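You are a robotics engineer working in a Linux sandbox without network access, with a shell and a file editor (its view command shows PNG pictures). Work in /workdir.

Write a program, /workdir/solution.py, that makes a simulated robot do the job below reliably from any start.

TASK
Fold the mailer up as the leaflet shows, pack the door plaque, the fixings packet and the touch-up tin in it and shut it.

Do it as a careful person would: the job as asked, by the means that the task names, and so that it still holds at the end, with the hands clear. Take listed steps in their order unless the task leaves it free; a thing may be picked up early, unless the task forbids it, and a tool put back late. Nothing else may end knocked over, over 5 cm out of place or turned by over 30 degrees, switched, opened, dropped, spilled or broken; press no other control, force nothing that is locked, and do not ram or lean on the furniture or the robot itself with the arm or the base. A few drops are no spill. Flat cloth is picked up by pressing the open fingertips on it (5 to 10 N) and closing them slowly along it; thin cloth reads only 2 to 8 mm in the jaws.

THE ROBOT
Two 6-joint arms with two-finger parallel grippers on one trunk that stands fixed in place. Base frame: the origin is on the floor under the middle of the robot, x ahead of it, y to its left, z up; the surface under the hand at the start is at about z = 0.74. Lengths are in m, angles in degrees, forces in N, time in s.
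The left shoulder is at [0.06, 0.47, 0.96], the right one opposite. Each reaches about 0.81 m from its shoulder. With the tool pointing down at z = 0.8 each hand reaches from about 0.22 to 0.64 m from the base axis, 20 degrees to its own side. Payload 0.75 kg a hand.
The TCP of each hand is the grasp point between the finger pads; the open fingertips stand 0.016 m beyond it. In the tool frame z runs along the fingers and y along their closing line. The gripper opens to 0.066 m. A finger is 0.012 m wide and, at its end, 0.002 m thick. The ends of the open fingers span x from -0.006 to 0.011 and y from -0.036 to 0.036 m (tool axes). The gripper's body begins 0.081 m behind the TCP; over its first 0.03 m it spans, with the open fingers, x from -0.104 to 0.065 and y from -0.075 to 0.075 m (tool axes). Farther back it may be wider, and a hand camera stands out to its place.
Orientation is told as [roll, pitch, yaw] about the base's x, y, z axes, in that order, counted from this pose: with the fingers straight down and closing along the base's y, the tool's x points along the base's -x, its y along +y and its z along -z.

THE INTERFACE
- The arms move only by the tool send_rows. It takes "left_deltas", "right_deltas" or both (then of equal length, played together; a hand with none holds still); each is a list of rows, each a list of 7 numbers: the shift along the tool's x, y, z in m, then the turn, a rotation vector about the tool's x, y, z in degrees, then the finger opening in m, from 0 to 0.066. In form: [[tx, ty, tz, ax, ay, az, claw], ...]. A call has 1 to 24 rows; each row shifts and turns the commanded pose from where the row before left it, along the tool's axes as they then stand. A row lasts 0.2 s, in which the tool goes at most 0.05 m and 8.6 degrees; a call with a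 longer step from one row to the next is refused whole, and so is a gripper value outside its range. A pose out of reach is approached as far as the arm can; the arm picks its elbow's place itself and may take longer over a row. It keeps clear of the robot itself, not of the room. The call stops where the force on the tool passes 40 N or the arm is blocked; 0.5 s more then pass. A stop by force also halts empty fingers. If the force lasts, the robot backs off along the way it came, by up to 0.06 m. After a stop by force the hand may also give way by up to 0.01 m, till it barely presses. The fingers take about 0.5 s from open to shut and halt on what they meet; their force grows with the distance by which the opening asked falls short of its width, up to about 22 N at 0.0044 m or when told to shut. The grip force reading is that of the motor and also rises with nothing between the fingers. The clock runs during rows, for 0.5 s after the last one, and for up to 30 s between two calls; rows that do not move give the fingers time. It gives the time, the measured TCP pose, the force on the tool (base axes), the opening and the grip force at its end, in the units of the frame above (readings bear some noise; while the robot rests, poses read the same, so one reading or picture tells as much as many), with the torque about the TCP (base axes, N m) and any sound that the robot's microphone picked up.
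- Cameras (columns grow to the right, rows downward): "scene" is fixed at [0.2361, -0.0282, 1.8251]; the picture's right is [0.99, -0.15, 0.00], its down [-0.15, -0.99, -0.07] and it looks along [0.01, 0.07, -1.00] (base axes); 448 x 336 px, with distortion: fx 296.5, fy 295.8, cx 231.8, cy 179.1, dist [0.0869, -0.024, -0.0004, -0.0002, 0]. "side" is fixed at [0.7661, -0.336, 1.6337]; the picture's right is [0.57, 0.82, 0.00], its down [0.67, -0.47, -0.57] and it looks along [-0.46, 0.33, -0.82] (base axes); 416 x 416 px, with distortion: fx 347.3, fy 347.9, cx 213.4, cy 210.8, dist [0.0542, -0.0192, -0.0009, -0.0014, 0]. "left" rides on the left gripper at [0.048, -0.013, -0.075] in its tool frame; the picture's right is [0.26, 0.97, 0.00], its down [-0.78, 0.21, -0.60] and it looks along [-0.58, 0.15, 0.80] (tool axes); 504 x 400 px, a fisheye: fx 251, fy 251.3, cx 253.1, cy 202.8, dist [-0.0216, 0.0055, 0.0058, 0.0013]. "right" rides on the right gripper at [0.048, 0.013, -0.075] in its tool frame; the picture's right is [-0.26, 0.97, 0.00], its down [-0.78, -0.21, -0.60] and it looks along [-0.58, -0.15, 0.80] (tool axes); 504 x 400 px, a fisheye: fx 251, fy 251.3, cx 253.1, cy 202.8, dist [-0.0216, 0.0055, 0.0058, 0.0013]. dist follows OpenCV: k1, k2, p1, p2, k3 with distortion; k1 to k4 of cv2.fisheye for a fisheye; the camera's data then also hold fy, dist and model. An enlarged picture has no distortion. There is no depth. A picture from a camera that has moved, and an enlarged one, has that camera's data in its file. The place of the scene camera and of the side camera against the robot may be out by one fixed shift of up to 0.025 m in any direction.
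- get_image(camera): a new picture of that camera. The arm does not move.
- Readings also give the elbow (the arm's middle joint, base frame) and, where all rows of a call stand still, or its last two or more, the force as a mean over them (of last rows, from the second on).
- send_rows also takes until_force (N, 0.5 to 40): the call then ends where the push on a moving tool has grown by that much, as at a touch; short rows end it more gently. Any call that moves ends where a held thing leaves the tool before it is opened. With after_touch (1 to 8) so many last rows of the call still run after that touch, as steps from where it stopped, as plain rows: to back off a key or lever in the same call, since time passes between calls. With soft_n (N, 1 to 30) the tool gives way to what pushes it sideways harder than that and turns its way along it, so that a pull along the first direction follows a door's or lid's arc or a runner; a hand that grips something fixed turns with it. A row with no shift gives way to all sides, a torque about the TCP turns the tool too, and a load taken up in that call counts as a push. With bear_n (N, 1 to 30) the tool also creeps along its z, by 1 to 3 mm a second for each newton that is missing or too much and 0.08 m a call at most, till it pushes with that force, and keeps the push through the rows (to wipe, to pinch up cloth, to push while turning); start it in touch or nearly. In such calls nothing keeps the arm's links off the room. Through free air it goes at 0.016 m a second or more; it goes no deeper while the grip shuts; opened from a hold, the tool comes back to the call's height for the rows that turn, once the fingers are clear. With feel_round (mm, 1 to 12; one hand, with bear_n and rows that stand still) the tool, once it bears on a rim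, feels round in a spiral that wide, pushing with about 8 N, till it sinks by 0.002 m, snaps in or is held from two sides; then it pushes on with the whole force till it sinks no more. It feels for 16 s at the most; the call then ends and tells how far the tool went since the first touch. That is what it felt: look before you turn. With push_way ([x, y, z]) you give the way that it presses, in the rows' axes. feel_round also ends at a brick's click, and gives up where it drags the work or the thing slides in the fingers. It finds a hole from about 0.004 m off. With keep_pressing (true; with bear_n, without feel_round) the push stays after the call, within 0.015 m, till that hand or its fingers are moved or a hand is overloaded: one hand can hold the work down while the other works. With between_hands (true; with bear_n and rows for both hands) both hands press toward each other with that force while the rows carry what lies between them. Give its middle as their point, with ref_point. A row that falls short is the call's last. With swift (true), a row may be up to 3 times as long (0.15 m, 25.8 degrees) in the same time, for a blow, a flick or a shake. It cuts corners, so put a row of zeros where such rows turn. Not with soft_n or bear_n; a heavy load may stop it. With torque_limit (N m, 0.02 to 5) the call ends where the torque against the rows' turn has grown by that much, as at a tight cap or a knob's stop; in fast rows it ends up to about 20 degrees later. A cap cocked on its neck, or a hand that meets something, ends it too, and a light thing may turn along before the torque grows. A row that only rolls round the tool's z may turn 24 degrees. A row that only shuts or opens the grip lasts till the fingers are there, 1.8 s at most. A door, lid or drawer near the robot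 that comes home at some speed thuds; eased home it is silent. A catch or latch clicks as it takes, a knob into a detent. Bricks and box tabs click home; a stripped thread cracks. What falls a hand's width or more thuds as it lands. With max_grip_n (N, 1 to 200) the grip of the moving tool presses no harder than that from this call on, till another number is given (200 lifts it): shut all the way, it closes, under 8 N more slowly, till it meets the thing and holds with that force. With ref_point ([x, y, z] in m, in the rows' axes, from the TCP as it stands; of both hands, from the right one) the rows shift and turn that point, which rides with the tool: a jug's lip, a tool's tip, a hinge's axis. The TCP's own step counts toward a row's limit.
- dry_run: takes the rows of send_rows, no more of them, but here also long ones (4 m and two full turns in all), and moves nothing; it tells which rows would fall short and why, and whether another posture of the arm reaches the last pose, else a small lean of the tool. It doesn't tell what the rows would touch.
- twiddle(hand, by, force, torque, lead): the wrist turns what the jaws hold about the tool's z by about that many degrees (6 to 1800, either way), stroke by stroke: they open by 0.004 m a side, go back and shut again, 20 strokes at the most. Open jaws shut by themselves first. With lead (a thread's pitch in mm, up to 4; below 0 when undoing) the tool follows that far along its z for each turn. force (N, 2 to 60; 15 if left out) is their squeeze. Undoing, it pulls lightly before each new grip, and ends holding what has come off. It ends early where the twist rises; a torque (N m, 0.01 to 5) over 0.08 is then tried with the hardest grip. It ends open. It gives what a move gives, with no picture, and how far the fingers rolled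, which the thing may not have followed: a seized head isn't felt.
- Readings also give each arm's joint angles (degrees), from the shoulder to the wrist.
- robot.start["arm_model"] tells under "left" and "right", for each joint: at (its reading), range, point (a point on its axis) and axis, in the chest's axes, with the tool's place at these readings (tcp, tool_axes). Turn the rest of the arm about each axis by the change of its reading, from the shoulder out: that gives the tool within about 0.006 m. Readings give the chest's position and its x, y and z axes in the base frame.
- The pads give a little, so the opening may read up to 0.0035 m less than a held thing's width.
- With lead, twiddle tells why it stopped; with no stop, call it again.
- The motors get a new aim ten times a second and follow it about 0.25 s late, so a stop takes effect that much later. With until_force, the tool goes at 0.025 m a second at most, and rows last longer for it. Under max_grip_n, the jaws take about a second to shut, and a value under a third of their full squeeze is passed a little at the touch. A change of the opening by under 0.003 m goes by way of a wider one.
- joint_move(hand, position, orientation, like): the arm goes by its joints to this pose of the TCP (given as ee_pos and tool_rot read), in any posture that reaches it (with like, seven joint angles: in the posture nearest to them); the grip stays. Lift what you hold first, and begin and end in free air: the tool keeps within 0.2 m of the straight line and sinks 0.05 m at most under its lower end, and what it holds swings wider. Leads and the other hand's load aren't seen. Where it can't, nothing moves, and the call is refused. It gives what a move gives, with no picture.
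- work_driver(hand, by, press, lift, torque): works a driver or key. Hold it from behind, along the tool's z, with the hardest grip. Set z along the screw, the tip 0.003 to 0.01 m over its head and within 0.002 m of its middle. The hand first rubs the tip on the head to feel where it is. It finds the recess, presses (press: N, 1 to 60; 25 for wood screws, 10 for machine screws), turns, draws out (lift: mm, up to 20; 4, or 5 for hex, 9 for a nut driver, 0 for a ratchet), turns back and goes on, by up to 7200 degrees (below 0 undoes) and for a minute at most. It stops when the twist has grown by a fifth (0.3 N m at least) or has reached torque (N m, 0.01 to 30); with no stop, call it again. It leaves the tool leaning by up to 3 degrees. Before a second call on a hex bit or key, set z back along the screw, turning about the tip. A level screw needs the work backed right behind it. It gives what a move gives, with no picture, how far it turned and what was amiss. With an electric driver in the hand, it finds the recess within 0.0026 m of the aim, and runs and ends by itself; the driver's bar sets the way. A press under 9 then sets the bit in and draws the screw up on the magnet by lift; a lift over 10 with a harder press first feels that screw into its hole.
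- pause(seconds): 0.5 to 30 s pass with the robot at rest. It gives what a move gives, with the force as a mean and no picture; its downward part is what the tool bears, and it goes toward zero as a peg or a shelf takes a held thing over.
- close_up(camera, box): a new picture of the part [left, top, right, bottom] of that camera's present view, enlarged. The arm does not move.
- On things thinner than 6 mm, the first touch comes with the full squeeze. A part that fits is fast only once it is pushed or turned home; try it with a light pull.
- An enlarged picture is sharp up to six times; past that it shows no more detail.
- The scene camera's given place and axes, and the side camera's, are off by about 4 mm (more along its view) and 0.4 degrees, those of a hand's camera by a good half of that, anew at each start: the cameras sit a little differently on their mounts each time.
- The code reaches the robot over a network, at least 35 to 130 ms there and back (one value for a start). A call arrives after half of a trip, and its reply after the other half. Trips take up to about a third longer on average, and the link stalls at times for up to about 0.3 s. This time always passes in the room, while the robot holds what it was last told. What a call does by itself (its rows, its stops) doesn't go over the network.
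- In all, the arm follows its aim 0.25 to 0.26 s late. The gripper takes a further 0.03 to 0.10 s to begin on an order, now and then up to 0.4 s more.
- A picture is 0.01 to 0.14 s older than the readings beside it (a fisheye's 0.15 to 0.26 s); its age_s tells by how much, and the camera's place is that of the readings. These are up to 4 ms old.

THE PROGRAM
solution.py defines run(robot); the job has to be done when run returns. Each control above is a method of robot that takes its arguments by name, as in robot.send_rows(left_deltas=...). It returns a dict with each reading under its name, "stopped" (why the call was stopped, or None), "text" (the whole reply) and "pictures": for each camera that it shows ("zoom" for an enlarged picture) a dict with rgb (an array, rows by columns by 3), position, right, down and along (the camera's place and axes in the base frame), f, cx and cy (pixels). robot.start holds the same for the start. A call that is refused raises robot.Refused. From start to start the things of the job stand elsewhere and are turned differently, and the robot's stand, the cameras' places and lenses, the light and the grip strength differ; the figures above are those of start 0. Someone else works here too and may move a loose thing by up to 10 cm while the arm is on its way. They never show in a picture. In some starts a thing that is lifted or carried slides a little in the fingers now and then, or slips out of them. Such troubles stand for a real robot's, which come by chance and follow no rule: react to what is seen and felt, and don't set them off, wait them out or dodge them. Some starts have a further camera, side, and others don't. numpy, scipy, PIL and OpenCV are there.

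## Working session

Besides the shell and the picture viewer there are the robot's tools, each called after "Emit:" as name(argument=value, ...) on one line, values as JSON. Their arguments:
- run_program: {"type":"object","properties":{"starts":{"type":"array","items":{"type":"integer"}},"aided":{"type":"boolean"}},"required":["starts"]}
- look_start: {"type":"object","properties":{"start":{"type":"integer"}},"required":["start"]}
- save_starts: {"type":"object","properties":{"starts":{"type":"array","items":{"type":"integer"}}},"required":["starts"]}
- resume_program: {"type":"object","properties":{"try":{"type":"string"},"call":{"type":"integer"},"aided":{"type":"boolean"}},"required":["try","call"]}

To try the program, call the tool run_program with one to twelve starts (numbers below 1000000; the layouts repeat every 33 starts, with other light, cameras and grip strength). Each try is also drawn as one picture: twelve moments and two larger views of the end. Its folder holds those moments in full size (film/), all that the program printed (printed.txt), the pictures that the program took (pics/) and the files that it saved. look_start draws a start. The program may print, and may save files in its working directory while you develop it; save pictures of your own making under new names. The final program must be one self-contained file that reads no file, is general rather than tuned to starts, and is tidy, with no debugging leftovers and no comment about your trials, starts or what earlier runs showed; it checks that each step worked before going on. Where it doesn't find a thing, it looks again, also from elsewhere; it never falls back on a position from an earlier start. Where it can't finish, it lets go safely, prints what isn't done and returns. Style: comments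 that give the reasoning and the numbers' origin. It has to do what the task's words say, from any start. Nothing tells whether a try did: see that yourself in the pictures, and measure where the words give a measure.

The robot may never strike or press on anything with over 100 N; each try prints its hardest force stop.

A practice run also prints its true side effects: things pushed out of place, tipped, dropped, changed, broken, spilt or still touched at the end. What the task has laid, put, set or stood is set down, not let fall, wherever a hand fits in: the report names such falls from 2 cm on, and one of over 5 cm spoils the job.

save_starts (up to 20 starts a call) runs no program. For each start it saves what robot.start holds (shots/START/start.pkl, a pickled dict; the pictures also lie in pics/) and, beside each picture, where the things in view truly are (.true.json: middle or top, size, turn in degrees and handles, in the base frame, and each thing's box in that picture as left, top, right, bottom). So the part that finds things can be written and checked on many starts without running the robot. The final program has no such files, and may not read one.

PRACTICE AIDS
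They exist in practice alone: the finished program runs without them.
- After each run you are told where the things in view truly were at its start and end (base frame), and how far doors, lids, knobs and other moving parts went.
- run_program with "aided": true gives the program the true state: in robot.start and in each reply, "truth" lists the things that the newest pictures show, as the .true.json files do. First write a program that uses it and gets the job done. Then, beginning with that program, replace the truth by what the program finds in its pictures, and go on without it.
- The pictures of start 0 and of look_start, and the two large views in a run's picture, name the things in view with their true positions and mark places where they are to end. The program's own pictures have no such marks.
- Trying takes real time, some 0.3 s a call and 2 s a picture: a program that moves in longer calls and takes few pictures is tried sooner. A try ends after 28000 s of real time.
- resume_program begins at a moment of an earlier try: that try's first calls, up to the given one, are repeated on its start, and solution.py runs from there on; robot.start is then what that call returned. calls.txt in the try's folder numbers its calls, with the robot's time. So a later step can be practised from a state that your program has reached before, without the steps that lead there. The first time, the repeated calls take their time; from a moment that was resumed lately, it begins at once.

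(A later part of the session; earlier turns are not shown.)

```bash
cd /workdir; cat core.py; cat dev.py
```

```text
import numpy as np
import cv2
from scipy.optimize import least_squares
from scipy.spatial.transform import Rotation

HANDS = ("left", "right")
TABLE = 0.74
R_DOWN = np.diag([-1.0, 1.0, -1.0])
TIP = np.array([0.003, 0.0, 0.0163])
MAX_OPEN = 0.066
JOINTS = [0, 1, 3, 4, 5, 6]
LAG = np.radians([[-0.15, -1.85, -0.3, -0.1, -0.3, -0.3], [0.15, 0.25, 0.65, 0.3, 0.1, 0.1]])


STIFFNESS = np.array([140, 170, 250, 70, 100, 30.0])


def rot(v):
    return cv2.Rodrigues(np.asarray(v, float))[0]


def rotvec(R):
    return Rotation.from_matrix(R).as_rotvec()


def unit(v):
    v = np.asarray(v, float)
    return v / np.linalg.norm(v)


def frame(z, y):
    z = unit(z)
    y = unit(np.asarray(y, float) - z * np.dot(y, z))
    return np.stack([np.cross(y, z), y, z], 1)


def project(c, P):
    P = np.atleast_2d(P) - c["position"]
    x, y, z = P @ c["right"], P @ c["down"], P @ c["along"]
    if c.get("model") == "fisheye":
        r = np.hypot(x, y) + 1e-12
        th = np.minimum(np.arctan2(r, z), 1.5)
        k = c["dist"]
        d = th * (1 + k[0] * th**2 + k[1] * th**4 + k[2] * th**6 + k[3] * th**8)
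        u, v = d * x / r, d * y / r
    else:
        z = np.maximum(z, 1e-3)
        u, v = x / z, y / z
        if c.get("model") == "radial":
            k1, k2, p1, p2, k3 = c["dist"]
            r2 = np.minimum(u * u + v * v, 1.5)
            s = 1 + k1 * r2 + k2 * r2**2 + k3 * r2**3
            u, v = (u * s + 2 * p1 * u * v + p2 * (r2 + 2 * u * u),
                    v * s + p1 * (r2 + 2 * v * v) + 2 * p2 * u * v)
    return np.stack([c["f"] * u + c["cx"], c.get("fy", c["f"]) * v + c["cy"]], 1)


def carried(c, R, t):
    """The camera after the rigid motion x -> R x + t."""
    d = dict(c, position=R @ c["position"] + t)
    for k in ("right", "down", "along"):
        d[k] = R @ c[k]
    return d


def nudged(c, x, about):
    R = rot(x[:3])
    return carried(c, R, about - R @ about + x[3:])


class Arm:
    """th: 6 joint offsets, 3 base shift, 2 base tilt, 6 camera mount"""
    PRIOR = np.r_[[0.03, 0.02, 0.02, 0.07, 0.07, 0.05], [0.01] * 3, [0.002] * 2, [0.003] * 3, [0.0025] * 3]

    def __init__(self, name, start):
        m = start["arm_model"][name]
        self.name = name
        chest, axes = np.array(start["chest position"]), np.array(start["chest axes"]).T
        self.at = np.radians(m["at"])[JOINTS]
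        self.limits = np.radians(m["range"])[JOINTS]
        self.axes = [axes @ unit(m["axis"][j]) for j in JOINTS]
        self.points = [chest + axes @ m["point"][j] for j in JOINTS]
        self.tcp = chest + axes @ m["tcp"]
        self.tool = Rotation.from_matrix(axes @ np.array(m["tool_axes"]).T).as_matrix()
        self.th = np.zeros(17)
        self.read(start)
        self.aim = self.pose_read
        self.goal_q = self.q.copy()
        self.side = np.zeros(6)
        self.push = np.zeros(3)
        self.bend = np.zeros(6)
        self.lag = LAG.copy()
        self.grip = min(self.opening, MAX_OPEN)

    def fk(self, q):
        R, t, A, O = np.eye(3), np.zeros(3), [], []
        for a, o, d in zip(self.axes, self.points, q - self.at):
            a, o = R @ a, R @ o + t
            Q = rot(a * d)
            R, t = Q @ R, Q @ (t - o) + o
            A.append(a)
            O.append(o)
        p = R @ self.tcp + t
        return p, R @ self.tool, np.vstack([np.transpose(A), np.cross(A, p - np.array(O)).T])

    def true(self, q, th=None):
        th = self.th if th is None else th
        p, R, J = self.fk(q + th[:6])
        Q = rot([th[9], th[10], 0])
        return self.points[1] + Q @ (p - self.points[1]) + th[6:9], Q @ R, J

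    def ik(self, p, R, q, model=None):
        for _ in range(40):
            p1, R1, J = (model or self.true)(q)
            e = np.r_[rotvec(R @ R1.T), p - p1]
            if np.abs(e).max() < 1e-5:
                return q
            dq = np.linalg.solve(J.T @ J + 1e-6 * np.eye(6), J.T @ e)
            q = q + dq * min(1, 0.3 / np.abs(dq).max())
        return None

    def posture(self, p, R):
        """The joint angles for a pose with the wrist bent the usual way, wherever the arm is now."""
        for lean in ([0, 0], [0.8, -0.5], [-0.8, -0.5]):
            q = self.ik(p, R, self.at + [0, 0.3, 0, *lean, 0])
            if q is not None:
                if np.sin(q[4]) < 0:
                    q = q + [0, 0, 0, np.pi, -2 * q[4], np.pi]
                return (q + np.pi) % (2 * np.pi) - np.pi

    def read(self, r):
        n = self.name
        R = Rotation.from_euler("xyz", r[n + "_tool_rot"], degrees=True).as_matrix() @ R_DOWN
        self.pose_read = (np.array(r[n + "_ee_pos"]), R)
        q = np.radians(r[n + "_joint angles"])[JOINTS]
        fine = self.ik(*self.pose_read, q, self.fk)
        self.q = fine if fine is not None and np.abs(fine - q).max() < 0.01 else q
        self.opening = r[n + "_opening"]
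        self.force = np.array(r[n + "_wrist_force"])

    @property
    def pose(self):
        return self.true(self.q)[:2]

    @property
    def goal(self):
        return self.true(self.goal_q)[:2]

    def in_tool(self, c):
        p, R = self.pose_read
        return carried(c, R.T, -R.T @ p)

    def camera(self, c_tool, q=None, th=None):
        th = self.th if th is None else th
        p, R, _ = self.true(self.q if q is None else q, th)
        return carried(nudged(c_tool, th[11:], c_tool["position"]), R, p)

    def row(self, q, grip, push):
        _, R, J = self.fk(q)
        bend = J.T @ np.r_[np.cross(R @ TIP, push), push] / STIFFNESS
        self.side = np.clip(self.side + (q + bend - self.goal_q - self.bend) / np.radians(0.15), -1, 1)
        self.goal_q, self.grip, self.push, self.bend = q, grip, push, bend
        lag = self.lag[0] + (self.lag[1] - self.lag[0]) * (self.side + 1) / 2
        lag[1] *= np.hypot(*(self.aim[0] - self.points[1])[:2]) / 0.5
        p, R, _ = self.fk(q + bend + lag)
        p0, R0 = self.aim
        self.aim = (p, R)
        return [*map(float, R0.T @ (p - p0)), *map(float, np.degrees(rotvec(R0.T @ R))), float(grip)]

    def learn(self, joints, gain):
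        for j in np.flatnonzero(joints & (np.abs(self.side) > 0.99)):
            k = int(self.side[j] > 0)
            self.lag[k, j] += gain * np.clip(self.goal_q[j] - self.q[j], -0.015, 0.015)
        self.lag = np.clip(self.lag, LAG - 0.025, LAG + 0.025)
        self.lag[1] = np.maximum(self.lag[1], self.lag[0] + 0.4 * (LAG[1] - LAG[0]))

    def resync(self):
        self.aim = self.pose_read
        self.goal_q = self.q.copy()
        self.side, self.push, self.bend = np.zeros(6), np.zeros(3), np.zeros(6)


class Trouble(Exception):
    pass


class Body:
    def __init__(self, robot):
        self.robot = robot
        self.reply = robot.start
        self.arm = {h: Arm(h, robot.start) for h in HANDS}
        self.sounds = []

    def take(self, r):
        self.reply = r
        for a in self.arm.values():
            a.read(r)
        return r

    def jump(self, hand, p, R):
        a = self.arm[hand]
        q = a.ik(np.asarray(p, float), R, a.goal_q)
        p, R, _ = a.fk(q)
        rpy = Rotation.from_matrix(R @ R_DOWN).as_euler("xyz", degrees=True)
        like = np.insert(np.degrees(q), 2, 0)
        self.take(self.robot.joint_move(hand=hand, position=p.tolist(), orientation=rpy.tolist(), like=like.tolist()))
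        a.aim, a.goal_q = (p, R), q
        a.side[:] = 0

    def move(self, step=0.025, turn=6.5, **ways):
        """ways: hand -> list of (p, R, opening); the hands pass their n-th waypoints together."""
        opts = {k: ways.pop(k) for k in list(ways) if k not in HANDS}
        ways = {h: w for h, w in ways.items() if w}
        state = {h: (*self.arm[h].goal, self.arm[h].grip, self.arm[h].push, self.arm[h].goal_q) for h in ways}
        plan = {h: [] for h in ways}
        for i in range(max(map(len, ways.values()))):
            legs, n = {}, 1
            for h, w in ways.items():
                p, R, g, F, _ = state[h]
                p2, R2, g2, F2 = (*w[i], np.zeros(3))[:4] if i < len(w) and w[i] is not None else (p, R, g, F)
                legs[h] = (p2 - p, rotvec(R.T @ R2), g if g2 is None else g2, F2 - F)
                n = max(n, np.linalg.norm(legs[h][0]) / step, np.degrees(np.linalg.norm(legs[h][1])) / turn, np.linalg.norm(F2 - F) / 3)
            n = int(np.ceil(n - 1e-3))
            for h, (dp, dr, g, dF) in legs.items():
                p, R, _, F, q = state[h]
                a = self.arm[h]
                for k in range(1, n + 1):
                    q = a.ik(p + dp * k / n, R @ rot(dr * k / n), q)
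                    if q is None or np.any(q < a.limits[:, 0]) or np.any(q > a.limits[:, 1]):
                        raise Trouble(f"the {h} hand cannot reach {np.round(p + dp * k / n, 3)} {q if q is None else np.degrees(q).round()}")
                    plan[h].append((q, g, F + dF * k / n))
                state[h] = (p + dp, R @ rot(dr), g, F + dF, q)
        return self.send(plan, **opts)

    def travel(self, **ways):
        """Like move, but evenly in the joints, so that the wrist unwinds on the way."""
        plan = {h: [] for h in ways}
        now = {h: (self.arm[h].goal_q, self.arm[h].grip) for h in ways}
        for i in range(max(map(len, ways.values()))):
            to = dict(now)
            for h, w in ways.items():
                if i < len(w):
                    q, a = self.arm[h].posture(*w[i][:2]), self.arm[h]
                    if q is None or np.any(q < a.limits[:, 0]) or np.any(q > a.limits[:, 1]):
                        raise Trouble(f"the {h} hand cannot reach {np.round(w[i][0], 3)} {q if q is None else np.degrees(q).round()}")
                    to[h] = (q, now[h][1] if w[i][2] is None else w[i][2])
            n = 1 + int(max(np.max(np.degrees(np.abs(to[h][0] - now[h][0])) / [4, 4, 5, 8, 7, 8]) for h in ways))
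            for h in ways:
                plan[h] += [(now[h][0] + (to[h][0] - now[h][0]) * (k + 1) / n, to[h][1], np.zeros(3)) for k in range(n)]
            now = to
        return self.send(plan)

    def send(self, plan, free=False, **opts):
        before = {h: self.arm[h].q for h in plan}
        rows = {h: [] for h in plan}
        for steps in zip(*plan.values()):
            new = [np.array(self.arm[h].row(*x)) for h, x in zip(plan, steps)]
            n = int(1 + max(max(np.linalg.norm(d[:3]) / 0.048, np.linalg.norm(d[3:6]) / 8.4) for d in new))
            for h, d in zip(plan, new):
                rows[h] += [[*(d[:3] @ rot(np.radians(d[3:6]) * k / n) / n).tolist(), *(d[3:6] / n).tolist(), float(d[6])] for k in range(n)]
        for k in range(0, max(map(len, rows.values())), 24):
            r = self.take(self.robot.send_rows(**{h + "_deltas": rows[h][k:k + 24] for h in rows}, **opts))
            extra = [l for l in r["text"].split("\n") if not l.startswith(("time", "left_", "right_", "chest", "stops so far")) and "joints allow" not in l]
            stopped = r["stopped"] or "out of reach" in r["text"]
            if extra:
                print("   >>", r["time"], extra)
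            if stopped:
                break
        if stopped:
            for a in self.arm.values():
                a.resync()
        elif free:
            for h in plan:
                a = self.arm[h]
                last = plan[h][-1][0] - (plan[h][-2][0] if len(plan[h]) > 1 else before[h])
                a.learn((np.abs(a.q - before[h]) > np.radians(0.3)) & (np.abs(last) > np.radians(0.1)), 0.4)
        return not stopped

    def error(self, hand):
        a = self.arm[hand]
        return a.pose[0] - a.goal[0]

    def settle(self, *hands, tol=0.0008, tries=4):
        for _ in range(tries):
            todo = [h for h in hands if np.linalg.norm(self.error(h)) > tol]
            if not todo:
                return True
            for h in todo:
                a = self.arm[h]
                e = a.goal_q - a.q
                off = np.abs(e) > np.radians([0.05, 0.05, 0.08, 0.15, 0.12, 0.3])
                a.learn(off & (e * a.side > 0), 0.9)
                a.side = np.where(off, np.sign(e), a.side)
            self.send({h: [(self.arm[h].goal_q, self.arm[h].grip, self.arm[h].push)] * 2 for h in todo})
        return False
import sys,time,pickle,os
from core import *
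from vis2 import *
from vis import fit_cam
from lib0 import truth, zoom
np.set_printoptions(precision=2,suppress=True,linewidth=200)
SHORT={'front wall':'front','back wall':'back','lid':'lid','tuck flap':'tuck'}
for s,n in(('left','L'),('right','R')):
    for a,b in(('outer wall','outer'),('wall top','top'),('inner wall','inner'),('back ear','earB'),('front ear','earF'),('lid wing','wing')): SHORT[f'{s} {a}']=b+n
def tang(r): return {SHORT[n[7:]]:t['now'] for n,t in truth(r).items() if 'now' in t}
class Box:
    def __init__(s,x,y,yaw): s.set(x,y,yaw)
    def set(s,x,y,yaw): s.o=np.array([x,y,TABLE]); s.yaw=yaw; s.R=rot([0,0,yaw])
    def p(s,*v): return s.o+s.R@np.array(v,float)/1000
    def inv(s,p): return s.R.T@(p-s.o)*1000
    def pose(s,tip,z,y,g=0,finger=0,F=(0,0,0)):
        R=s.R@frame(z,y); return (s.p(*tip)-R@(TIP+[0,finger*g/2,0]),R,g,s.R@np.array(F,float))
    def tip(s,a,finger=0):
        p,R=a.pose; return s.inv(p+R@(TIP+[0,finger*a.opening/2,0])).round(1)
def tbox(r):
    m=truth(r)['mailer']; return Box(*m['centre'][:2],np.radians(m['yaw']))
def tilt(deg,az):
    """tool axis leaning so that the hand lies toward azimuth az (box frame)"""
    a,z=np.radians(deg),np.radians(az); return np.array([-np.sin(a)*np.cos(z),-np.sin(a)*np.sin(z),-np.cos(a)])
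def calibrate(B,box):
    views={h:[] for h in HANDS}; pics={h:[] for h in HANDS}
    for (x,y,z,lean,az,yaw) in((150,40,170,0,0,0),(150,110,120,15,0,-35),(190,60,90,35,0,-85),(130,-10,130,25,-40,-60),(120,150,110,20,60,10),(130,60,80,15,0,30)):
        W={}
        for h,s in(('left',-1),('right',1)):
            zz=tilt(lean,az)*[s,1,1]; yy=np.array([-np.cos(np.radians(yaw)),s*np.sin(np.radians(yaw)),0])
            W[h]=[box.pose((s*x,y,z),zz,yy,MAX_OPEN),None]
        B.move(free=True,**W)
        for h in HANDS:
            a=B.arm[h]; ct=a.in_tool(B.robot.get_image(camera=h)['pictures'][h]); pics[h].append(ct)
            c=a.camera(ct); p=a.pose[0]; f=fit_cam(c,box.p(0,0,T),box.R,p)
            if f and f['n']>80: views[h].append((a.q.copy(),ct,f['cam'],p,sqrt_info(np.linalg.inv(f['cov'])/.5**2,np.r_[[.002]*3,[.0005]*3])))
    for h in HANDS:
        a=B.arm[h]; c=dict(pics[h][0],rgb=np.max([p['rgb'] for p in pics[h]],0)); x,H,q=fit_mount(c,a.opening)
        a.th,r=fit_arm(a,views[h],(x,sqrt_info(H/.4**2,np.r_[[.0005]*3,[.0003]*3])),box.o,box.R)
        print(h,'mount q',q,'res',r,'th',np.degrees(a.th[:6]),a.th[6:9]*1e3,np.degrees(a.th[9:14]),a.th[14:]*1e3)
    return views
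def begin(robot):
    B=Body(robot); box=tbox(robot.start)
    B.move(free=True,step=.04,**{h:[(np.array([.33,s*.25,1.0]),R_DOWN,None)] for h,s in(('left',1),('right',-1))})
    key='/workdir/cache/th_%d.pkl'%int(1e4*abs(robot.start['left_ee_pos'][0])+1e7*abs(robot.start['right_ee_pos'][1]))
    if os.path.exists(key):
        for h,th in pickle.load(open(key,'rb')).items(): B.arm[h].th=th
    else:
        calibrate(B,box); pickle.dump({h:B.arm[h].th for h in HANDS},open(key.split('/')[-1],'wb'))
    return B,box
def rep(B,box,tag='',f=(0,0)):
    r=B.reply; m=truth(r).get('mailer'); L,R=B.arm['left'],B.arm['right']
    mm='' if not m else f"M{box.inv(np.array(m['centre'])).round(0)} {m['yaw']} t{m['tilt']}"
    print(tag,r['time'],'L',box.tip(L,f[0]),(box.R.T@L.force).round(0),'R',box.tip(R,f[1]),(box.R.T@R.force).round(0),mm,' '.join(f'{k}={v:.0f}' for k,v in sorted(tang(r).items()) if abs(v)>.9))
def arc(H,u,th,r,t=0):
    """point of a flap with hinge point H, flat direction u (box frame): th degrees up, r along it, t off its mid-plane (inner side +)"""
    a=np.radians(th); u=np.array([*u,0.]); z=np.array([0,0,1.])
    return np.array([*H,1.5])+r*(u*np.cos(a)+z*np.sin(a))+t*(z*np.cos(a)-u*np.sin(a))
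SG={'left':-1,'right':1}
def mir(v,s): return np.array(v,float)*[s,1,1]
def drag(B,box,to,X=125,dz=-6):
    P=lambda b,z:{h:[b.pose((s*X,0,z),mir(tilt(15,-20),s),[-1,0,0])] for h,s in SG.items()}
    B.move(**P(box,60),free=True); B.move(**P(box,12),free=True); B.move(**P(box,dz),step=.005); rep(B,box,'press')
    n=int(max(np.linalg.norm(to.o-box.o),abs(to.yaw-box.yaw)*.125)/.008)+1
    W=[P(Box(*(box.o+(to.o-box.o)*t)[:2],box.yaw+(to.yaw-box.yaw)*t),dz) for t in np.arange(1,n+1)/n]
    B.move(**{h:[w[h][0] for w in W] for h in SG}); rep(B,to,'dragged')
    B.move(**P(to,12),step=.006); rep(B,to,'up'); B.move(**P(to,60),free=True)
    return tbox(B.reply)
LOG=[]
_take=Body.take
def take(s,r):
    _take(s,r)
    for h,a in s.arm.items():
        qc=a.ik(*a.aim,a.q,a.fk); J=a.fk(a.q)[2]
        if qc is not None: LOG.append((h,r['time'],a.q.copy(),qc,a.goal_q.copy(),a.side.copy(),J.T@np.r_[r[h+'_torque'],r[h+'_wrist_force']]))
    pickle.dump(LOG,open('log.pkl','wb'))
    return r
Body.take=take
def tipzoom(robot,a,finger,half=45,cache={}):
    h=a.name
    if h not in cache: cache[h]=Arm(h,robot.start).in_tool(robot.start['pictures'][h])
    c=nudged(cache[h],a.th[11:],cache[h]['position']); return zoom(robot,h,c,TIP+[0,finger*a.opening/2,0],half)
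def seezoom(robot,a,P,half=45,cache={}):
    h=a.name
    if h not in cache: cache[h]=Arm(h,robot.start).in_tool(robot.start['pictures'][h])
    return zoom(robot,h,a.camera(cache[h]),P,half)
```

```bash
cd /workdir; cat stages.py
```

```text
from har import *
u=unit([.348,.937,0]); E=np.array([112,205.9,0])
def place(s): goto(s,Box(.30,-.025,np.radians(-110)))
def P(s,th,d,l=15,N=0,up=0,z=None,t=-1):
    Q=RX(th); p=Q@(E+u*d-[0,54,-t])+[0,54,1.5]
    if z is not None: p[2]=z
    return s.box.pose(p,tilt(l,69.6),-u,.04,-1,-N*Q@u+up*Q[:,2])
def H1(s,h,F=0): return s.box.pose((54,38,h),tilt(30,215),[-.6,.8,0],F=(0,0,-F))
def hold1(s):
    B=s.B
    B.move(left=[H1(s,60),H1(s,30)],right=[P(s,0,8,5,z=60),P(s,0,8,5,z=30)],free=True); see(s)
    B.move(left=[H1(s,12)],right=[P(s,0,8,5,z=12)],free=True); B.settle('left','right'); B.move(left=[H1(s,6),H1(s,6,14),None],step=.003); st(s,'held',force=True); s.h=H1(s,6,14); fix(s)
K=('back','lid','wingR','earBR','front')
def back1(s):
    B=s.B; p=lambda tag:st(s,tag,K,f=(None,-1)); N,l=12,5
    B.move(right=[P(s,0,5,l,z=4),P(s,0,4,l,z=0),P(s,0,4,l,z=0,up=-3),None,P(s,0,-1,l,z=0,N=N,up=-2),None,P(s,0,-1,l,z=0,N=N,up=-6),None],step=.004); p('dig')
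    B.move(right=[P(s,t,-1,l+t/2,N=N,up=1+t/20) for t in(0,3,6,9,12,15,18,21,24,27)]+[None]*5); p('up')
    B.move(right=[P(s,t,-1,l+t/2,N=N*t/27) for t in(22,17,12,8)]+[P(s,7,8,10)]); p('let go')
def back2(s):
    B=s.B; p=lambda tag:st(s,tag,K,f=(None,-1))
    B.move(right=[P(s,0,10,35,z=8),P(s,0,6,35,z=1),P(s,0,6,35,z=1,up=-3),None,P(s,0,-7,35,z=1,up=-2,N=2),None],step=.006); p('under')
    A=lambda t,most=0:P(s,t,-7,38,t=-3,up=torque(t,most,.4)/.145)
    B.move(right=[A(t) for t in range(4,31,4)]); p(30)
    B.move(right=[A(t) for t in range(34,71,4)]+[None]*10); p(70)
    B.move(right=[A(t,70) for t in range(66,33,-4)]+[P(s,33,25,38,t=-8)]); p('rest')
    B.move(right=[P(s,36,50,34)]); see(s); fix(s)
def out(s): goto(s,Box(.43,-.03,np.radians(-118)))
def FK(s,th,X=76,r=58,t=-1.5,load=0,m=45,g=None,off=None,k=.48,alpha=None):
    al,o,G=[np.interp(th,[15,28,40,50,65,85,100,120,140],v) for v in([26,28,30,31,31,30,29,28,26],[25,20,10,3,-5,-14,-20,-26,-33],[.036]*5+[.042,.046,.044,.033])]
    return notch(s.box,th,X,r,alpha or al,o if off is None else off,G if g is None else g,t,m,.3*(th>60),k,load=load)
def H3(s,h,F=0): return s.box.pose((-25,-91,h),*ori(33,285,90),F=(0,0,-F))
def grip0(s):
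    B=s.B; h,X='left',-50; mv=lambda W,**k:B.move(**{h:W},**k); A=lambda *a,**k:G(s,*a,X=X,h=h,**k); th=angs(s)['front']; p=lambda tag:st(s,tag,KF,f=(0,0),force=True); ex(s)
    def O(th,r,g,t=1.5,back=0):
        q=FR(s,th,r,34,GMU,g=.003,X=X,t=t-3); return (q[0]+q[1]@[0,SG[h]*(g-.003)/2,-back],q[1],g)
    mv([O(th,36,.03,5,.06),O(th,36,.03,5,.04)],free=True); ex(s,'front'); p('before')
    mv([O(th,36,.03,4),None],step=.012); p('round')
    mv([O(th,36,.018),O(th+6,35,.012),O(50,34,.008),O(55,33,.004),A(56,0,lead=0,mu=GMU),None,None]); p('pinched'); print(B.arm[h].opening)
    mv([A(t,d,mu=m) for t,d,m in((63,4,0),(70,6,5),(78,8,12),(86,12,20),(86,16,25))]+[None]); ex(s,'front',front=86); see(s); p('upright'); s.hold=(h,X); fix(s)
def carry(s,to):
    h,X=s.hold; b=s.box; W=[G(s,84,3,X=X,h=h)]; n=int(max(np.linalg.norm(to.o-b.o)/.01,abs(to.yaw-b.yaw)/.05))+1
    for t in np.arange(1,n+1)/n: s.box=Box(*(b.o+(to.o-b.o)*t)[:2],b.yaw+(to.yaw-b.yaw)*t); W.append(G(s,84,2,X=X,h=h))
    s.B.move(**{h:W+[G(s,86,16,X=X,h=h),None]}); see(s); st(s,'carried'); fix(s)
def turn1(s): carry(s,Box(.42,-.03,np.radians(-94)))
GMU=-5
def FR(s,th,r,l,mu=15,g=.066,N=0,up=0,z=None,t=-1.5,X=-25,h='left'):
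    Q=rot([np.radians(l),0,0])@rot([0,SG[h]*np.radians(mu),0]); p=arc((X,-54),(0,-1),th,r,t)
    if z is not None: p[2]=z
    a=np.radians(th); return s.box.pose(p,Q@[0,0,-1],Q@[0,-SG[h],0],g,SG[h],np.array([0,N*np.cos(a)+up*np.sin(a),up*np.cos(a)-N*np.sin(a)]))
KF=('front','back','lid','earFL','earFR','outerL')
def G(s,th,down=8,X=-25,h='left',lead=4,g=None,r=33,mu=None,lift=0):
    mu=25 if mu is None else mu
    p=FR(s,th,r,90-th-lead,mu,g=g or .003,X=X,h=h,t=-(g or .003)*500); d=s.box.R@[0,108-np.sqrt(108**2-lift**2),lift]/1000
    return (p[0]+d,p[1],g or 0,np.array([0,0,-down]))
def EAR(s,h,sy,th,e1,r,e3,g,F=(0,0)):
    """inner finger's tip in the wall's frame (e1 from the ear's hinge)"""
    sx=SG[h]; a=np.radians(th); E1=np.array([sx,0,0.]); E2=np.array([0,sy*np.cos(a),np.sin(a)]); E3=np.array([0,-sy*np.sin(a),np.cos(a)])
    al,o=np.radians([29,-5] if sy>0 else [40,-9]); ax=(E1*np.cos(al)+E2*np.sin(al))*np.cos(o)-E3*np.sin(o); f=sx*sy
    return s.box.pose(np.array([sx*89.9,sy*54,1.5])+e1*E1+r*E2+e3*E3,-ax,f*E3,g,f,F[0]*E1+F[1]*E3)
def ear(s,h,sy,th,end=156):
    B=s.B; n='ear'+'FB'[sy>0]+h[0].upper(); w=('front','back')[sy>0]; fs=[None,None]; fs[h=='right']=SG[h]*sy
    p=lambda tag:st(s,tag,(n,w,'lid','wing'+n[-1]),f=(0,fs[1]) if h=='right' else (fs[0],0)); rho,r=39,30; mv=lambda W,**k:B.move(**{h:W},**k)
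    def C(ph,load=1,g=None):
        a=np.radians(ph); f=load*torque(ph,0,.16)/.039*np.interp(ph,[100,130],[1,0]); rho=np.interp(ph,[100,140],[39,28]); e1=rho*np.cos(a)+1.5*np.sin(a); e3=rho*np.sin(a)-1.5*np.cos(a)
        return EAR(s,h,sy,th,e1,r,e3,g or np.interp(ph,[100,135],[.056,(e3+2)/1000]),F=(-f*np.sin(a),f*np.cos(a)))
    a0=min(angs(s).get(n,0),0); e=rho*np.sin(np.radians(a0))-16; ex(s); mv([EAR(s,h,sy,th,95,70,-10,.04),EAR(s,h,sy,th,70,45,e-2,.04)],free=True); mv([EAR(s,h,sy,th,rho+3,r,e,.04)],free=True); p('behind'); ex(s,n)
    mv([C(a) for a in np.linspace(a0+10,120,13)]); p(120)
    mv([C(a) for a in(130,140,150,end)]+[None]*2); p('shut'); print(B.arm[h].opening)
    B.take(B.robot.pause(seconds=2)); p('held')
    mv([C(a,0) for a in(150,135,120,105,90)]+[EAR(s,h,sy,th,35,r+15,rho,.05),EAR(s,h,sy,th,80,75,20,.05)]); ex(s,**{n:90}); see(s); p('rest')
def earFR(s): fix(s); s.B.travel(right=[s.box.pose((200,0,150),*ori(30,10,90),.04),PARK(s,'right')]); ear(s,'right',-1,85)
def earBR(s): fix(s); ear(s,'right',1,87)
def earFL(s): fix(s); ear(s,'left',-1,85)
def earBL(s): fix(s); ear(s,'left',1,77)
def PARK(s,h): return s.box.pose((SG[h]*175,-40,110),*ori(40,90-SG[h]*95,0),.04)
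def chain(o,t,i,c):
    """point on the outside of the inner wall, c from its hinge; direction along it; force that holds the chain so"""
    a=np.radians(np.cumsum([o,t,i])); D=np.stack([np.cos(a),np.sin(a)],1); H=np.array([93.3,1.5]); I=H+65*D[0]+6.9*D[1]; p=I+c*D[2]+1.5*np.array([D[2,1],-D[2,0]])
    arm=lambda v:[-v[1]/1000,v[0]/1000]
    F=np.linalg.lstsq([arm(p-H),arm(p-I)],[torque(o,0,.29),torque(i,0,.27)],rcond=.15)[0]
    return p,D[2],F
def SW(s,h,tip,lean,g,F=(0,0),Y=-28,fwd=0):
    """leading (inner) finger"""
    sx=SG[h]; Q=rot([0,sx*np.radians(lean),0])@rot([np.radians(fwd),0,0])
    return s.box.pose((sx*tip[0],Y,tip[1]),Q@[0,0,-1],Q@[-1,0,0],g,sx,(sx*F[0],0,F[1]))
HVO=[42,269,89]
def HV(s,h,F=0,Y=-29): return s.box.pose((38,Y,h),*ori(*HVO),F=(0,0,-F))
def lift1(s):
    B=s.B; p=lambda tag:st(s,tag,K,f=(0,1)); r0=angs(s)['back']; A=lambda *a,**k:FK(s,*a,**k); ex(s); top=85
    B.move(left=[H3(s,60),H3(s,30)],right=[A(r0,150,85,40),A(r0,125,80,-6)],free=True); see(s)
    B.move(left=[H3(s,14)],right=[A(r0,112,76,-9)],free=True); B.settle('left','right'); B.move(left=[H3(s,7),H3(s,7,14),None],step=.003); fix(s); p('held')
    B.move(right=[A(r0,76,57,-9),None],step=.008); p('in'); ex(s,'back','earBR','wingR')
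    def L(ph,th=None,g=.036,shut=False,**k):
        q=A(ph+28+ph/10 if th is None else th,g=g,**k); a=np.radians(ph); return (q[0]+s.box.R@[0,.108*(np.cos(a)-1),.108*np.sin(a)],q[1],0 if shut else g)
    B.move(right=[L(0,t=-4)]+[L(a) for a in range(5,41,5)]); p(40); ex(s,*s.skip,nose=top,front=top,back=36)
    B.move(right=[L(a) for a in range(45,top+1,5)]+[None]*8); p(top); ex(s,*s.skip,nose=50,front=50,back=30)
    B.move(right=[L(a) for a in range(top-5,49,-5)]); p(50)
    B.move(right=[L(50,g=g,off=o,X=x) for g,o,x in((.028,-8,74),(.02,-4,72),(.012,-2,72),(.004,-2,72))]+[L(50,g=.003,off=-2,X=72,shut=True),None,None]); p('pinched'); print(B.arm['right'].opening); ex(s,*s.skip,'front','floor')
    B.move(left=[H3(s,7),H3(s,30),s.box.pose((-25,-140,90),*ori(33,285,90))],step=.015); p('off'); ex(s,*s.skip[:3],nose=0,front=44,back=60)
    B.move(right=[L(a,64+a*.37,g=.003,off=-2,X=72,alpha=35,shut=True) for a in range(45,-1,-5)]+[None]); see(s); p('down'); fix(s); ex(s,*s.skip,front=38)
    B.move(left=[HV(s,110),HV(s,60),HV(s,30)],free=True); B.move(left=[HV(s,14)],free=True); B.move(left=[HV(s,7),HV(s,7,16),None],step=.003); see(s); p('held'); fix(s)
def back5(s):
    B=s.B; p=lambda tag:st(s,tag,K,f=(0,1)); A=lambda *a,**k:FK(s,*a,**k); ex(s,'back','earBR','wingR',back=70,lid=0,front=38)
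    B.move(right=[A(64,g=.02,off=-2,load=1),A(66,load=1),A(70,load=1)]); p(70); ex(s,*s.skip,back=122,lid=-10)
    B.move(right=[A(t,load=1) for t in np.linspace(75,122,9)]); p(122); ex(s,*s.skip,back=140,lid=-30)
    B.move(right=[A(t,load=1.15) for t in(127,132,137,141,144,146)]+[None]*2); p(146)
    B.take(B.robot.pause(seconds=20)); see(s); p('held'); ex(s,*s.skip,back=76,lid=0)
    B.move(right=[A(t,m=140,load=1) for t in np.linspace(135,86,9)]+[A(84,t=-16,g=.04)])
    B.move(left=[HV(s,7),HV(s,60),s.box.pose((-30,-130,100),*ori(36,275,90))]); see(s); p('rest'); fix(s)
def unfork(s): s.B.move(right=[FK(s,84,160,105,t=-16,g=.04)]); see(s); st(s,'unforked'); fix(s)



def skeys(h): n=h[0].upper(); return ('outer'+n,'top'+n,'inner'+n,'earF'+n,'earB'+n,'back','front')
def sp(s,h): return lambda tag:st(s,tag,skeys(h),f=(-1,None) if h=='left' else (None,1),force=True)
def SC(s,h,o_,ti,lean,g=0,load=1,c=33,**k):
    Phi=o_+ti; e,d,F=chain(o_,ti/2,ti/2,65); fl=np.radians(90-(lean-26))
    if Phi<np.degrees(fl): tip=e-(65-c)*np.array([np.cos(fl),np.sin(fl)])-[1,0]
    else: tip,d,F=chain(o_,ti/2,ti/2,c)
    return SW(s,h,tip,lean,g,load*F,**k)
def SE(s,h,ti,c,lean,Y=-20,fwd=12):
    tip,d,F=chain(90,ti/2,ti/2,c); return SW(s,h,tip,lean,(95.3-tip[0])/np.cos(np.radians(lean))/1000,(0,min(F[1],0)),Y=Y,fwd=fwd)
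def SP(s,h,g,down=0,z=26,Y=0,fwd=20,lean=0):
    q=SW(s,h,(90.6-max(g,.009)*500,z),lean,max(g,.009),(0,-down),Y=Y,fwd=fwd); return (q[0],q[1],g,q[3])
def rolled(s,h,q,deg):
    """pose q turned with the box about the bottom edge on side h"""
    o=s.box.p(SG[h]*95,0,0); Q=rot(s.box.R[:,1]*np.radians(SG[h]*deg)); return (o+Q@(q[0]-o),Q@q[1],*q[2:])
def hook(s,h,up,down):
    fix(s); B=s.B; n=h[0].upper(); o=HANDS[h=='left']; p=sp(s,h); ex(s,'front','outer'+n,'top'+n,'inner'+n)
    B.move(**{o:up,h:[SW(s,h,(230,110),40,0),SW(s,h,(245,50),44,0),SW(s,h,(243,8),46,0),None]},free=True); see(s); p('lifted'); shot(s,(SG[h]*120,0,30),80)
    B.move(**{h:[SW(s,h,(220,5),46,0),None]},step=.008); p('under')
    B.move(**{o:down,h:[SW(s,h,(218,7),46,0),SC(s,h,14,8,46),None,None]}); see(s); p('lowered'); fix(s)
def hookR(s):
    fix(s); A=lambda *a,**k:G(s,*a,X=-50,**k)
    hook(s,'right',[A(84,3),A(64,0,lift=12),A(54,0,lift=44),None],[A(64,0,lift=14),A(80,3),A(86,16),None])
def hookL(s):
    fix(s); A=lambda deg,d:rolled(s,'right',SP(s,'right',0,d),deg)
    hook(s,'left',[A(0,4),A(8,2),A(14,2),None],[A(7,2),A(0,4),A(0,14),None])
def roll(s,h):
    B=s.B; p=sp(s,h); C=lambda *a,**k:SC(s,h,*a,**k); E=lambda *a,**k:SE(s,h,*a,**k); P=lambda *a,**k:SP(s,h,*a,**k); n=h[0].upper()
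    mv=lambda W,**k:B.move(**{h:W},**k)
    mv([C(22,10,46),C(30,14,46),C(38,18,46),C(46,24,46),C(54,30,46,.01),C(62,38,46,.025),C(69,46,45,.04,Y=-26),C(75,55,42,.05,fwd=4,Y=-24)]); p('130')
    mv([C(81,65,38,.052,fwd=8,Y=-22),C(86,76,32,.052,fwd=10,Y=-20),C(90,90,28,.05,fwd=12,Y=-20),E(105,35,22),E(120,37,16),E(135,39,10),None]); p('225')
    mv([E(147,39,6),E(158,38,3),E(168,36,0),P(.014,z=34,Y=-15,fwd=14),None]); see(s); p('258'); fix(s); ex(s,'outer'+n,'top'+n,'inner'+n,'earF'+n,'earB'+n,**{'outer'+n:90,'top'+n:70,'inner'+n:110})
def palm(s,h):
    B=s.B; p=sp(s,h); P=lambda *a,**k:SP(s,h,*a,**k); mv=lambda W,**k:B.move(**{h:W},**k); f=43
    mv([P(.014,z=40,Y=36,fwd=28),P(.014,z=40,Y=38,fwd=f),P(.011,z=26,Y=38,fwd=f),None]); p('ready')
    for z,d in((16,6),(16,14),(16,18),(16,22),(16,25),(16,28)):
        ok=mv([P(.0105,d,z=z,Y=39,fwd=f),None,None]); p((z,d))
        if not ok or 'click' in B.reply['text']: break
def rollR(s): roll(s,'right')
def rollL(s): roll(s,'left')
def palmR(s): palm(s,'right')
def palmL(s): palm(s,'left')
def holdR(s):
    B=s.B; P=lambda *a,**k:SP(s,'right',*a,**k); A=lambda *a,**k:G(s,*a,X=-50,**k); see(s); fix(s)
    B.move(right=[P(.02,z=30,Y=36,fwd=43),P(.02,z=30,Y=20,fwd=30),P(.02),None,P(0),None,None,P(0,14)]); ex(s,*s.skip,'front',front=88,back=83)
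    B.move(left=[A(88,4),A(88,0,lead=0,g=.03),None,A(88,0,lead=0,g=.03,r=85),PARK(s,'left')]); see(s); st(s,'let go'); fix(s)
def earFL(s): fix(s); ear(s,'left',-1,85)
def earBL(s): fix(s); ear(s,'left',1,85)

# ---- new plan
OUT=[.37,-.01,-100]
def out(s): goto(s,Box(OUT[0],OUT[1],np.radians(OUT[2])))
H3O=[29,186,35]; WORK=[.395,.01,-97]; FPX=[25]
def H3(s,h,F=0): return s.box.pose((-25,-91,h),*ori(*H3O),F=(0,0,-F))
def BH(s,th,down=0,ph=0,g=0,t=None,up=0):
    q=notch(s.box,th,75,56,35,-2,max(g,.003),-1.5 if t is None else t); a=np.radians(ph)
    return (q[0]+s.box.R@[0,.108*(np.cos(a)-1),.108*np.sin(a)+up/1000],q[1],g,np.array([0,0,-down]))
def fork(s):
    B=s.B; p=lambda tag:st(s,tag,K,f=(0,1),force=True); r0=angs(s)['back']; A=lambda *a,**k:FK(s,*a,**k); ex(s,back=r0,lid=9)
    B.travel(right=[s.box.pose((190,140,130),tilt(20,30),[-1,0,0],.036),A(r0,165,95,30)]); B.move(right=[A(r0,125,80,-6),A(r0,112,76,-9)],free=True); B.settle('right')
    B.move(right=[A(r0,76,57,-9),None],step=.008); p('in'); ex(s,'back','earBR','wingR','lid',back=62)
    B.move(right=[A(t,76-u,57-u,t=-1.5,load=1,alpha=27+8*u,off=np.interp(t,[21,28,40,50,62],[23,20,10,3,-2])) for u in np.linspace(.1,1,10) for t in [r0+(62-r0)*u]]); p('raised')
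    f=BH(s,62)[1][:,1]*-torque(62,0,.48)/.056
    B.move(right=[(*BH(s,62,g=g)[:3],f) for g in(.03,.024,.018,.012,.006,0)]+[None,None,BH(s,58)]); see(s); p('pinched'); print(B.arm['right'].opening); fix(s)
def shift(s,to,th=58):
    b=s.box; W=[]; n=int(max(np.linalg.norm(to.o-b.o)/.012,abs(to.yaw-b.yaw)/.05))+1
    for t in np.arange(n+1)/n: s.box=Box(*(b.o+(to.o-b.o)*t)[:2],b.yaw+(to.yaw-b.yaw)*t); W.append(BH(s,th,up=3))
    return W+[BH(s,th+3,3)]
def carry2(s):
    B=s.B; p=lambda tag:st(s,tag,K,f=(0,1),force=True); ex(s,*s.skip,back=55)
    B.move(left=[H1(s,6),H1(s,50),s.box.pose((-30,0,90),*ori(*H3O))]); p('off')
    B.move(right=shift(s,Box(WORK[0],WORK[1],np.radians(WORK[2])))+[None]); see(s); p('carried'); fix(s)
def lift2(s):
    B=s.B; p=lambda tag:st(s,tag,K,f=(0,1),force=True); top=60
    B.move(left=[H3(s,60),H3(s,30),H3(s,14)],free=True); B.move(left=[H3(s,7),H3(s,7,14),None],step=.003); p('held'); ex(s,*s.skip,nose=top,front=top,back=36)
    def L(ph):
        q=BH(s,np.interp(ph,[0,25,top],[61,66,top+36]),ph=ph); a=np.radians(ph); return (*q[:3],s.box.R@[0,-np.sin(a),np.cos(a)]*torque(ph,0,.48)/.13)
    B.move(right=[L(a) for a in range(4,top+1,4)]+[None]*8); see(s); p(top); ex(s,*s.skip,'front','floor')
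    B.move(left=[H3(s,7),H3(s,30),s.box.pose((-70,-100,100),*ori(*H3O))],right=[BH(s,top+30,ph=top-6)],step=.015); p('off'); ex(s,*s.skip[:4],nose=0,front=30,back=62)
    B.move(right=[BH(s,np.interp(a,[0,25,top],[62,66,top+36]),ph=a) for a in range(top-10,-1,-5)]+[BH(s,62,4),BH(s,62,8),None]); see(s); p('down'); fix(s); ex(s,*s.skip,front=32,back=65)
FPO=[-1,8,5,24,22]
def mix(a,b,t):
    A,B_=frame(*ori(*a)),frame(*ori(*b)); R=A@rot(rotvec(A.T@B_)*np.clip(t,0,1)); return R[:,2],R[:,1]
FPO=[-1,8,5,24,22]
def FP(s,th,most=0,load=1,gap=0):
    """the front finger's inner face behind the front wall"""
    t=np.interp(max(th,most-25),[40,110,155],[0,.35,1]); l,mu=np.array(FPO[1:3])*(1-t)+np.array(FPO[3:])*t; face=np.radians(l+6); H=(FPX[0],-54); rr=54
    tip=arc(H,(0,-1),th,65,-1.5)+[0,11*np.sin(face)-gap,-11*np.cos(face)] if th<90-np.degrees(face) else arc(H,(0,-1),th,rr,-2-gap)
    a=np.radians(th); f=load*torque(th,max(most,ang0),.48)/rr*1000; n,r=np.array([0,np.sin(a),np.cos(a)]),np.array([0,-np.cos(a),np.sin(a)]); Q=RX(l)@rot([0,-np.radians(mu),0])
    return s.box.pose(tip,-Q[:,2],-FPO[0]*Q[:,1],np.interp(max(th,most),[45,120],[.066,.03]),FPO[0],f*(n-(not most)*np.interp(th,[40,70,110,130],[0,.4,.4,0])*r))
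ang0=60
def front3(s):
    B=s.B; p=lambda tag:st(s,tag,KF,f=(-1,1),force=True); A=lambda *a,**k:FP(s,*a,**k); r0=angs(s)['front']; sh=lambda q,*v:(q[0]+s.box.R@v,*q[1:3]); q=A(r0)
    B.move(left=[sh(q,0,-.01,.06),sh(q,0,-.01,0)],free=True); p('behind'); ex(s,*s.skip,'front')
    B.move(left=[A(t) for t in np.linspace(r0,90,10)]); p(90)
    B.move(left=[A(t) for t in np.linspace(96,125,6)]); p(125)
    B.move(left=[A(t) for t in np.linspace(131,151,5)]+[None]*2); p(151); B.take(B.robot.pause(seconds=4)); see(s); p('held'); shot(s,(0,0,40),70)
    B.move(left=[A(t,most=153) for t in(146,138,130)]); ex(s,*s.skip,back=92)
    def R(t,d): q=BH(s,t,d); return (*q[:3],q[3]-q[1][:,1]*torque(t,0,.48)/.056*.6)
    B.move(right=[R(t,10) for t in np.linspace(68,92,6)]+[BH(s,92,14)]+[None]*5); p('raised')
    q=A(88,153,load=0,gap=8); B.move(left=[A(t,most=153) for t in np.linspace(122,92,5)]+[q,sh(q,-.02,0,.05)]); see(s); p('rest'); fix(s); ex(s,*s.skip[:-1],front=87)
def earFL(s): fix(s); s.B.travel(left=[s.box.pose((-120,-70,140),*ori(25,190,50),.04),EAR(s,'left',-1,88,95,70,-10,.04)]); ear(s,'left',-1,angs(s)['front'])
def earBL(s): fix(s); ear(s,'left',1,angs(s)['back'])
def hook(s,h,up,down,Y=-28):
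    fix(s); B=s.B; n=h[0].upper(); o=HANDS[h=='left']; p=sp(s,h); ex(s,*(('back','lid','earBR','wingR') if h=='left' else ()),'outer'+n,'top'+n,'inner'+n); W=lambda *a:SW(s,h,*a,Y=Y)
    B.move(**{o:up,h:[W((230,110),40,0),W((245,50),44,0),W((243,8),46,0),None]},free=True); see(s); p('lifted'); shot(s,(SG[h]*120,0,30),80)
    B.move(**{h:[W((220,5),46,0),None]},step=.008); p('under')
    B.move(**{o:down,h:[W((218,7),46,0),SC(s,h,14,8,46,Y=Y),None,None]}); see(s); p('lowered'); fix(s)
def hookL(s): fix(s); hook(s,'left',[BH(s,88,3),BH(s,76,ph=7),BH(s,70,ph=24),None],[BH(s,76,ph=8),BH(s,86,3),BH(s,92,16),None],Y=20)
def hookR(s):
    fix(s); A=lambda deg,d:rolled(s,'left',SP(s,'left',0,d),deg)
    hook(s,'right',[A(0,4),A(8,2),A(14,2),None],[A(7,2),A(0,4),A(0,14),None])
def roll(s,h,Y0=-28):
    B=s.B; p=sp(s,h); C=lambda *a,**k:SC(s,h,*a,**k); E=lambda *a,**k:SE(s,h,*a,fwd=17,Y=-19,**k); P=lambda *a,**k:SP(s,h,*a,**k); n=h[0].upper()
    mv=lambda W,**k:B.move(**{h:W},**k); Y=np.linspace(Y0,-27,8)
    mv([C(*a,Y=y,fwd=f) for a,y,f in zip(((22,10,46),(30,14,46),(38,18,46),(46,24,46),(54,30,46,.01),(62,38,46,.025),(69,46,45,.04),(75,55,42,.05)),Y,(0,0,0,0,0,1,3,6))]); p('130')
    mv([C(81,65,38,.052,fwd=9,Y=-25),C(86,76,32,.052,fwd=13,Y=-24),C(90,90,28,.05,fwd=15,Y=-22),E(105,35,22),E(120,37,16),E(135,39,10),None]); p('225')
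    mv([E(147,39,6),E(158,38,3),E(168,36,0),P(.014,z=34,Y=-15,fwd=19),None]); see(s); p('258'); fix(s); ex(s,*s.skip,'earF'+n,'earB'+n,**{'outer'+n:90,'top'+n:70,'inner'+n:110})
def rollL(s): roll(s,'left',20)
def PW(s,h,g,z,Y,fwd,down=0,X=85,lean=0,out=6): return SW(s,h,(X,z),lean,g,(out,-down),Y=Y,fwd=fwd)
def palm(s,h):
    B=s.B; p=sp(s,h); P=lambda *a,**k:PW(s,h,*a,**k); mv=lambda W,**k:B.move(**{h:W},**k); f=43
    mv([P(g,34,y,w,X=83,lean=l,out=3) for g,y,w,l in zip(np.linspace(.02,.066,8),np.linspace(-10,28,8),np.linspace(22,39,8),np.linspace(0,3,8))]+[P(.066,38,38,f,X=83,lean=3,out=4),P(.066,28,38,f,lean=3),None]); see(s); p('ready')
    for z,d in((16,14),(14,20),(14,25),(14,30),(14,35)):
        ok=mv([P(.066,z,39,f,d,lean=3),None,None]); p((z,d))
        if not ok or 'click' in B.reply['text']: break
    mv([P(.066,30,36,f,X=82,lean=3,out=0)]); see(s); p('after'); fix(s)
HFO=[20,200,20]

def SP(s,h,g,down=0,z=30,Y=-13,fwd=22,lean=0):
    q=SW(s,h,(90.3-max(g,.009)*500,z),lean,max(g,.009),(0,-down),Y=Y,fwd=fwd); return (q[0],q[1],g,q[3])
def holdL(s):
    B=s.B; P=lambda *a,**k:SP(s,'left',*a,**k); W=lambda *a:PW(s,'left',*a,X=80,out=0); p=lambda tag:st(s,tag,f=(0,1),force=True)
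    B.move(left=[W(.066,34,10,31),W(.045,32,-5,25),P(.024),P(.016),P(0),None,None,P(0,12)]); p('pinched'); print(B.arm['left'].opening)
    B.move(right=[BH(s,90,2),BH(s,88,g=.016,t=-8),FK(s,86,g=.03,t=-14,alpha=35,off=-2),FK(s,86,160,112,g=.03,t=-14,alpha=35,off=-2)]); ex(s,*s.skip[4:],back=83); see(s); p('let go'); fix(s)
def earBR(s): fix(s); ear(s,'right',1,angs(s)['back'])
def earFR(s): fix(s); s.B.travel(right=[s.box.pose((200,0,150),*ori(30,10,90),.04),EAR(s,'right',-1,88,95,70,-10,.04)]); ear(s,'right',-1,angs(s)['front'])
```

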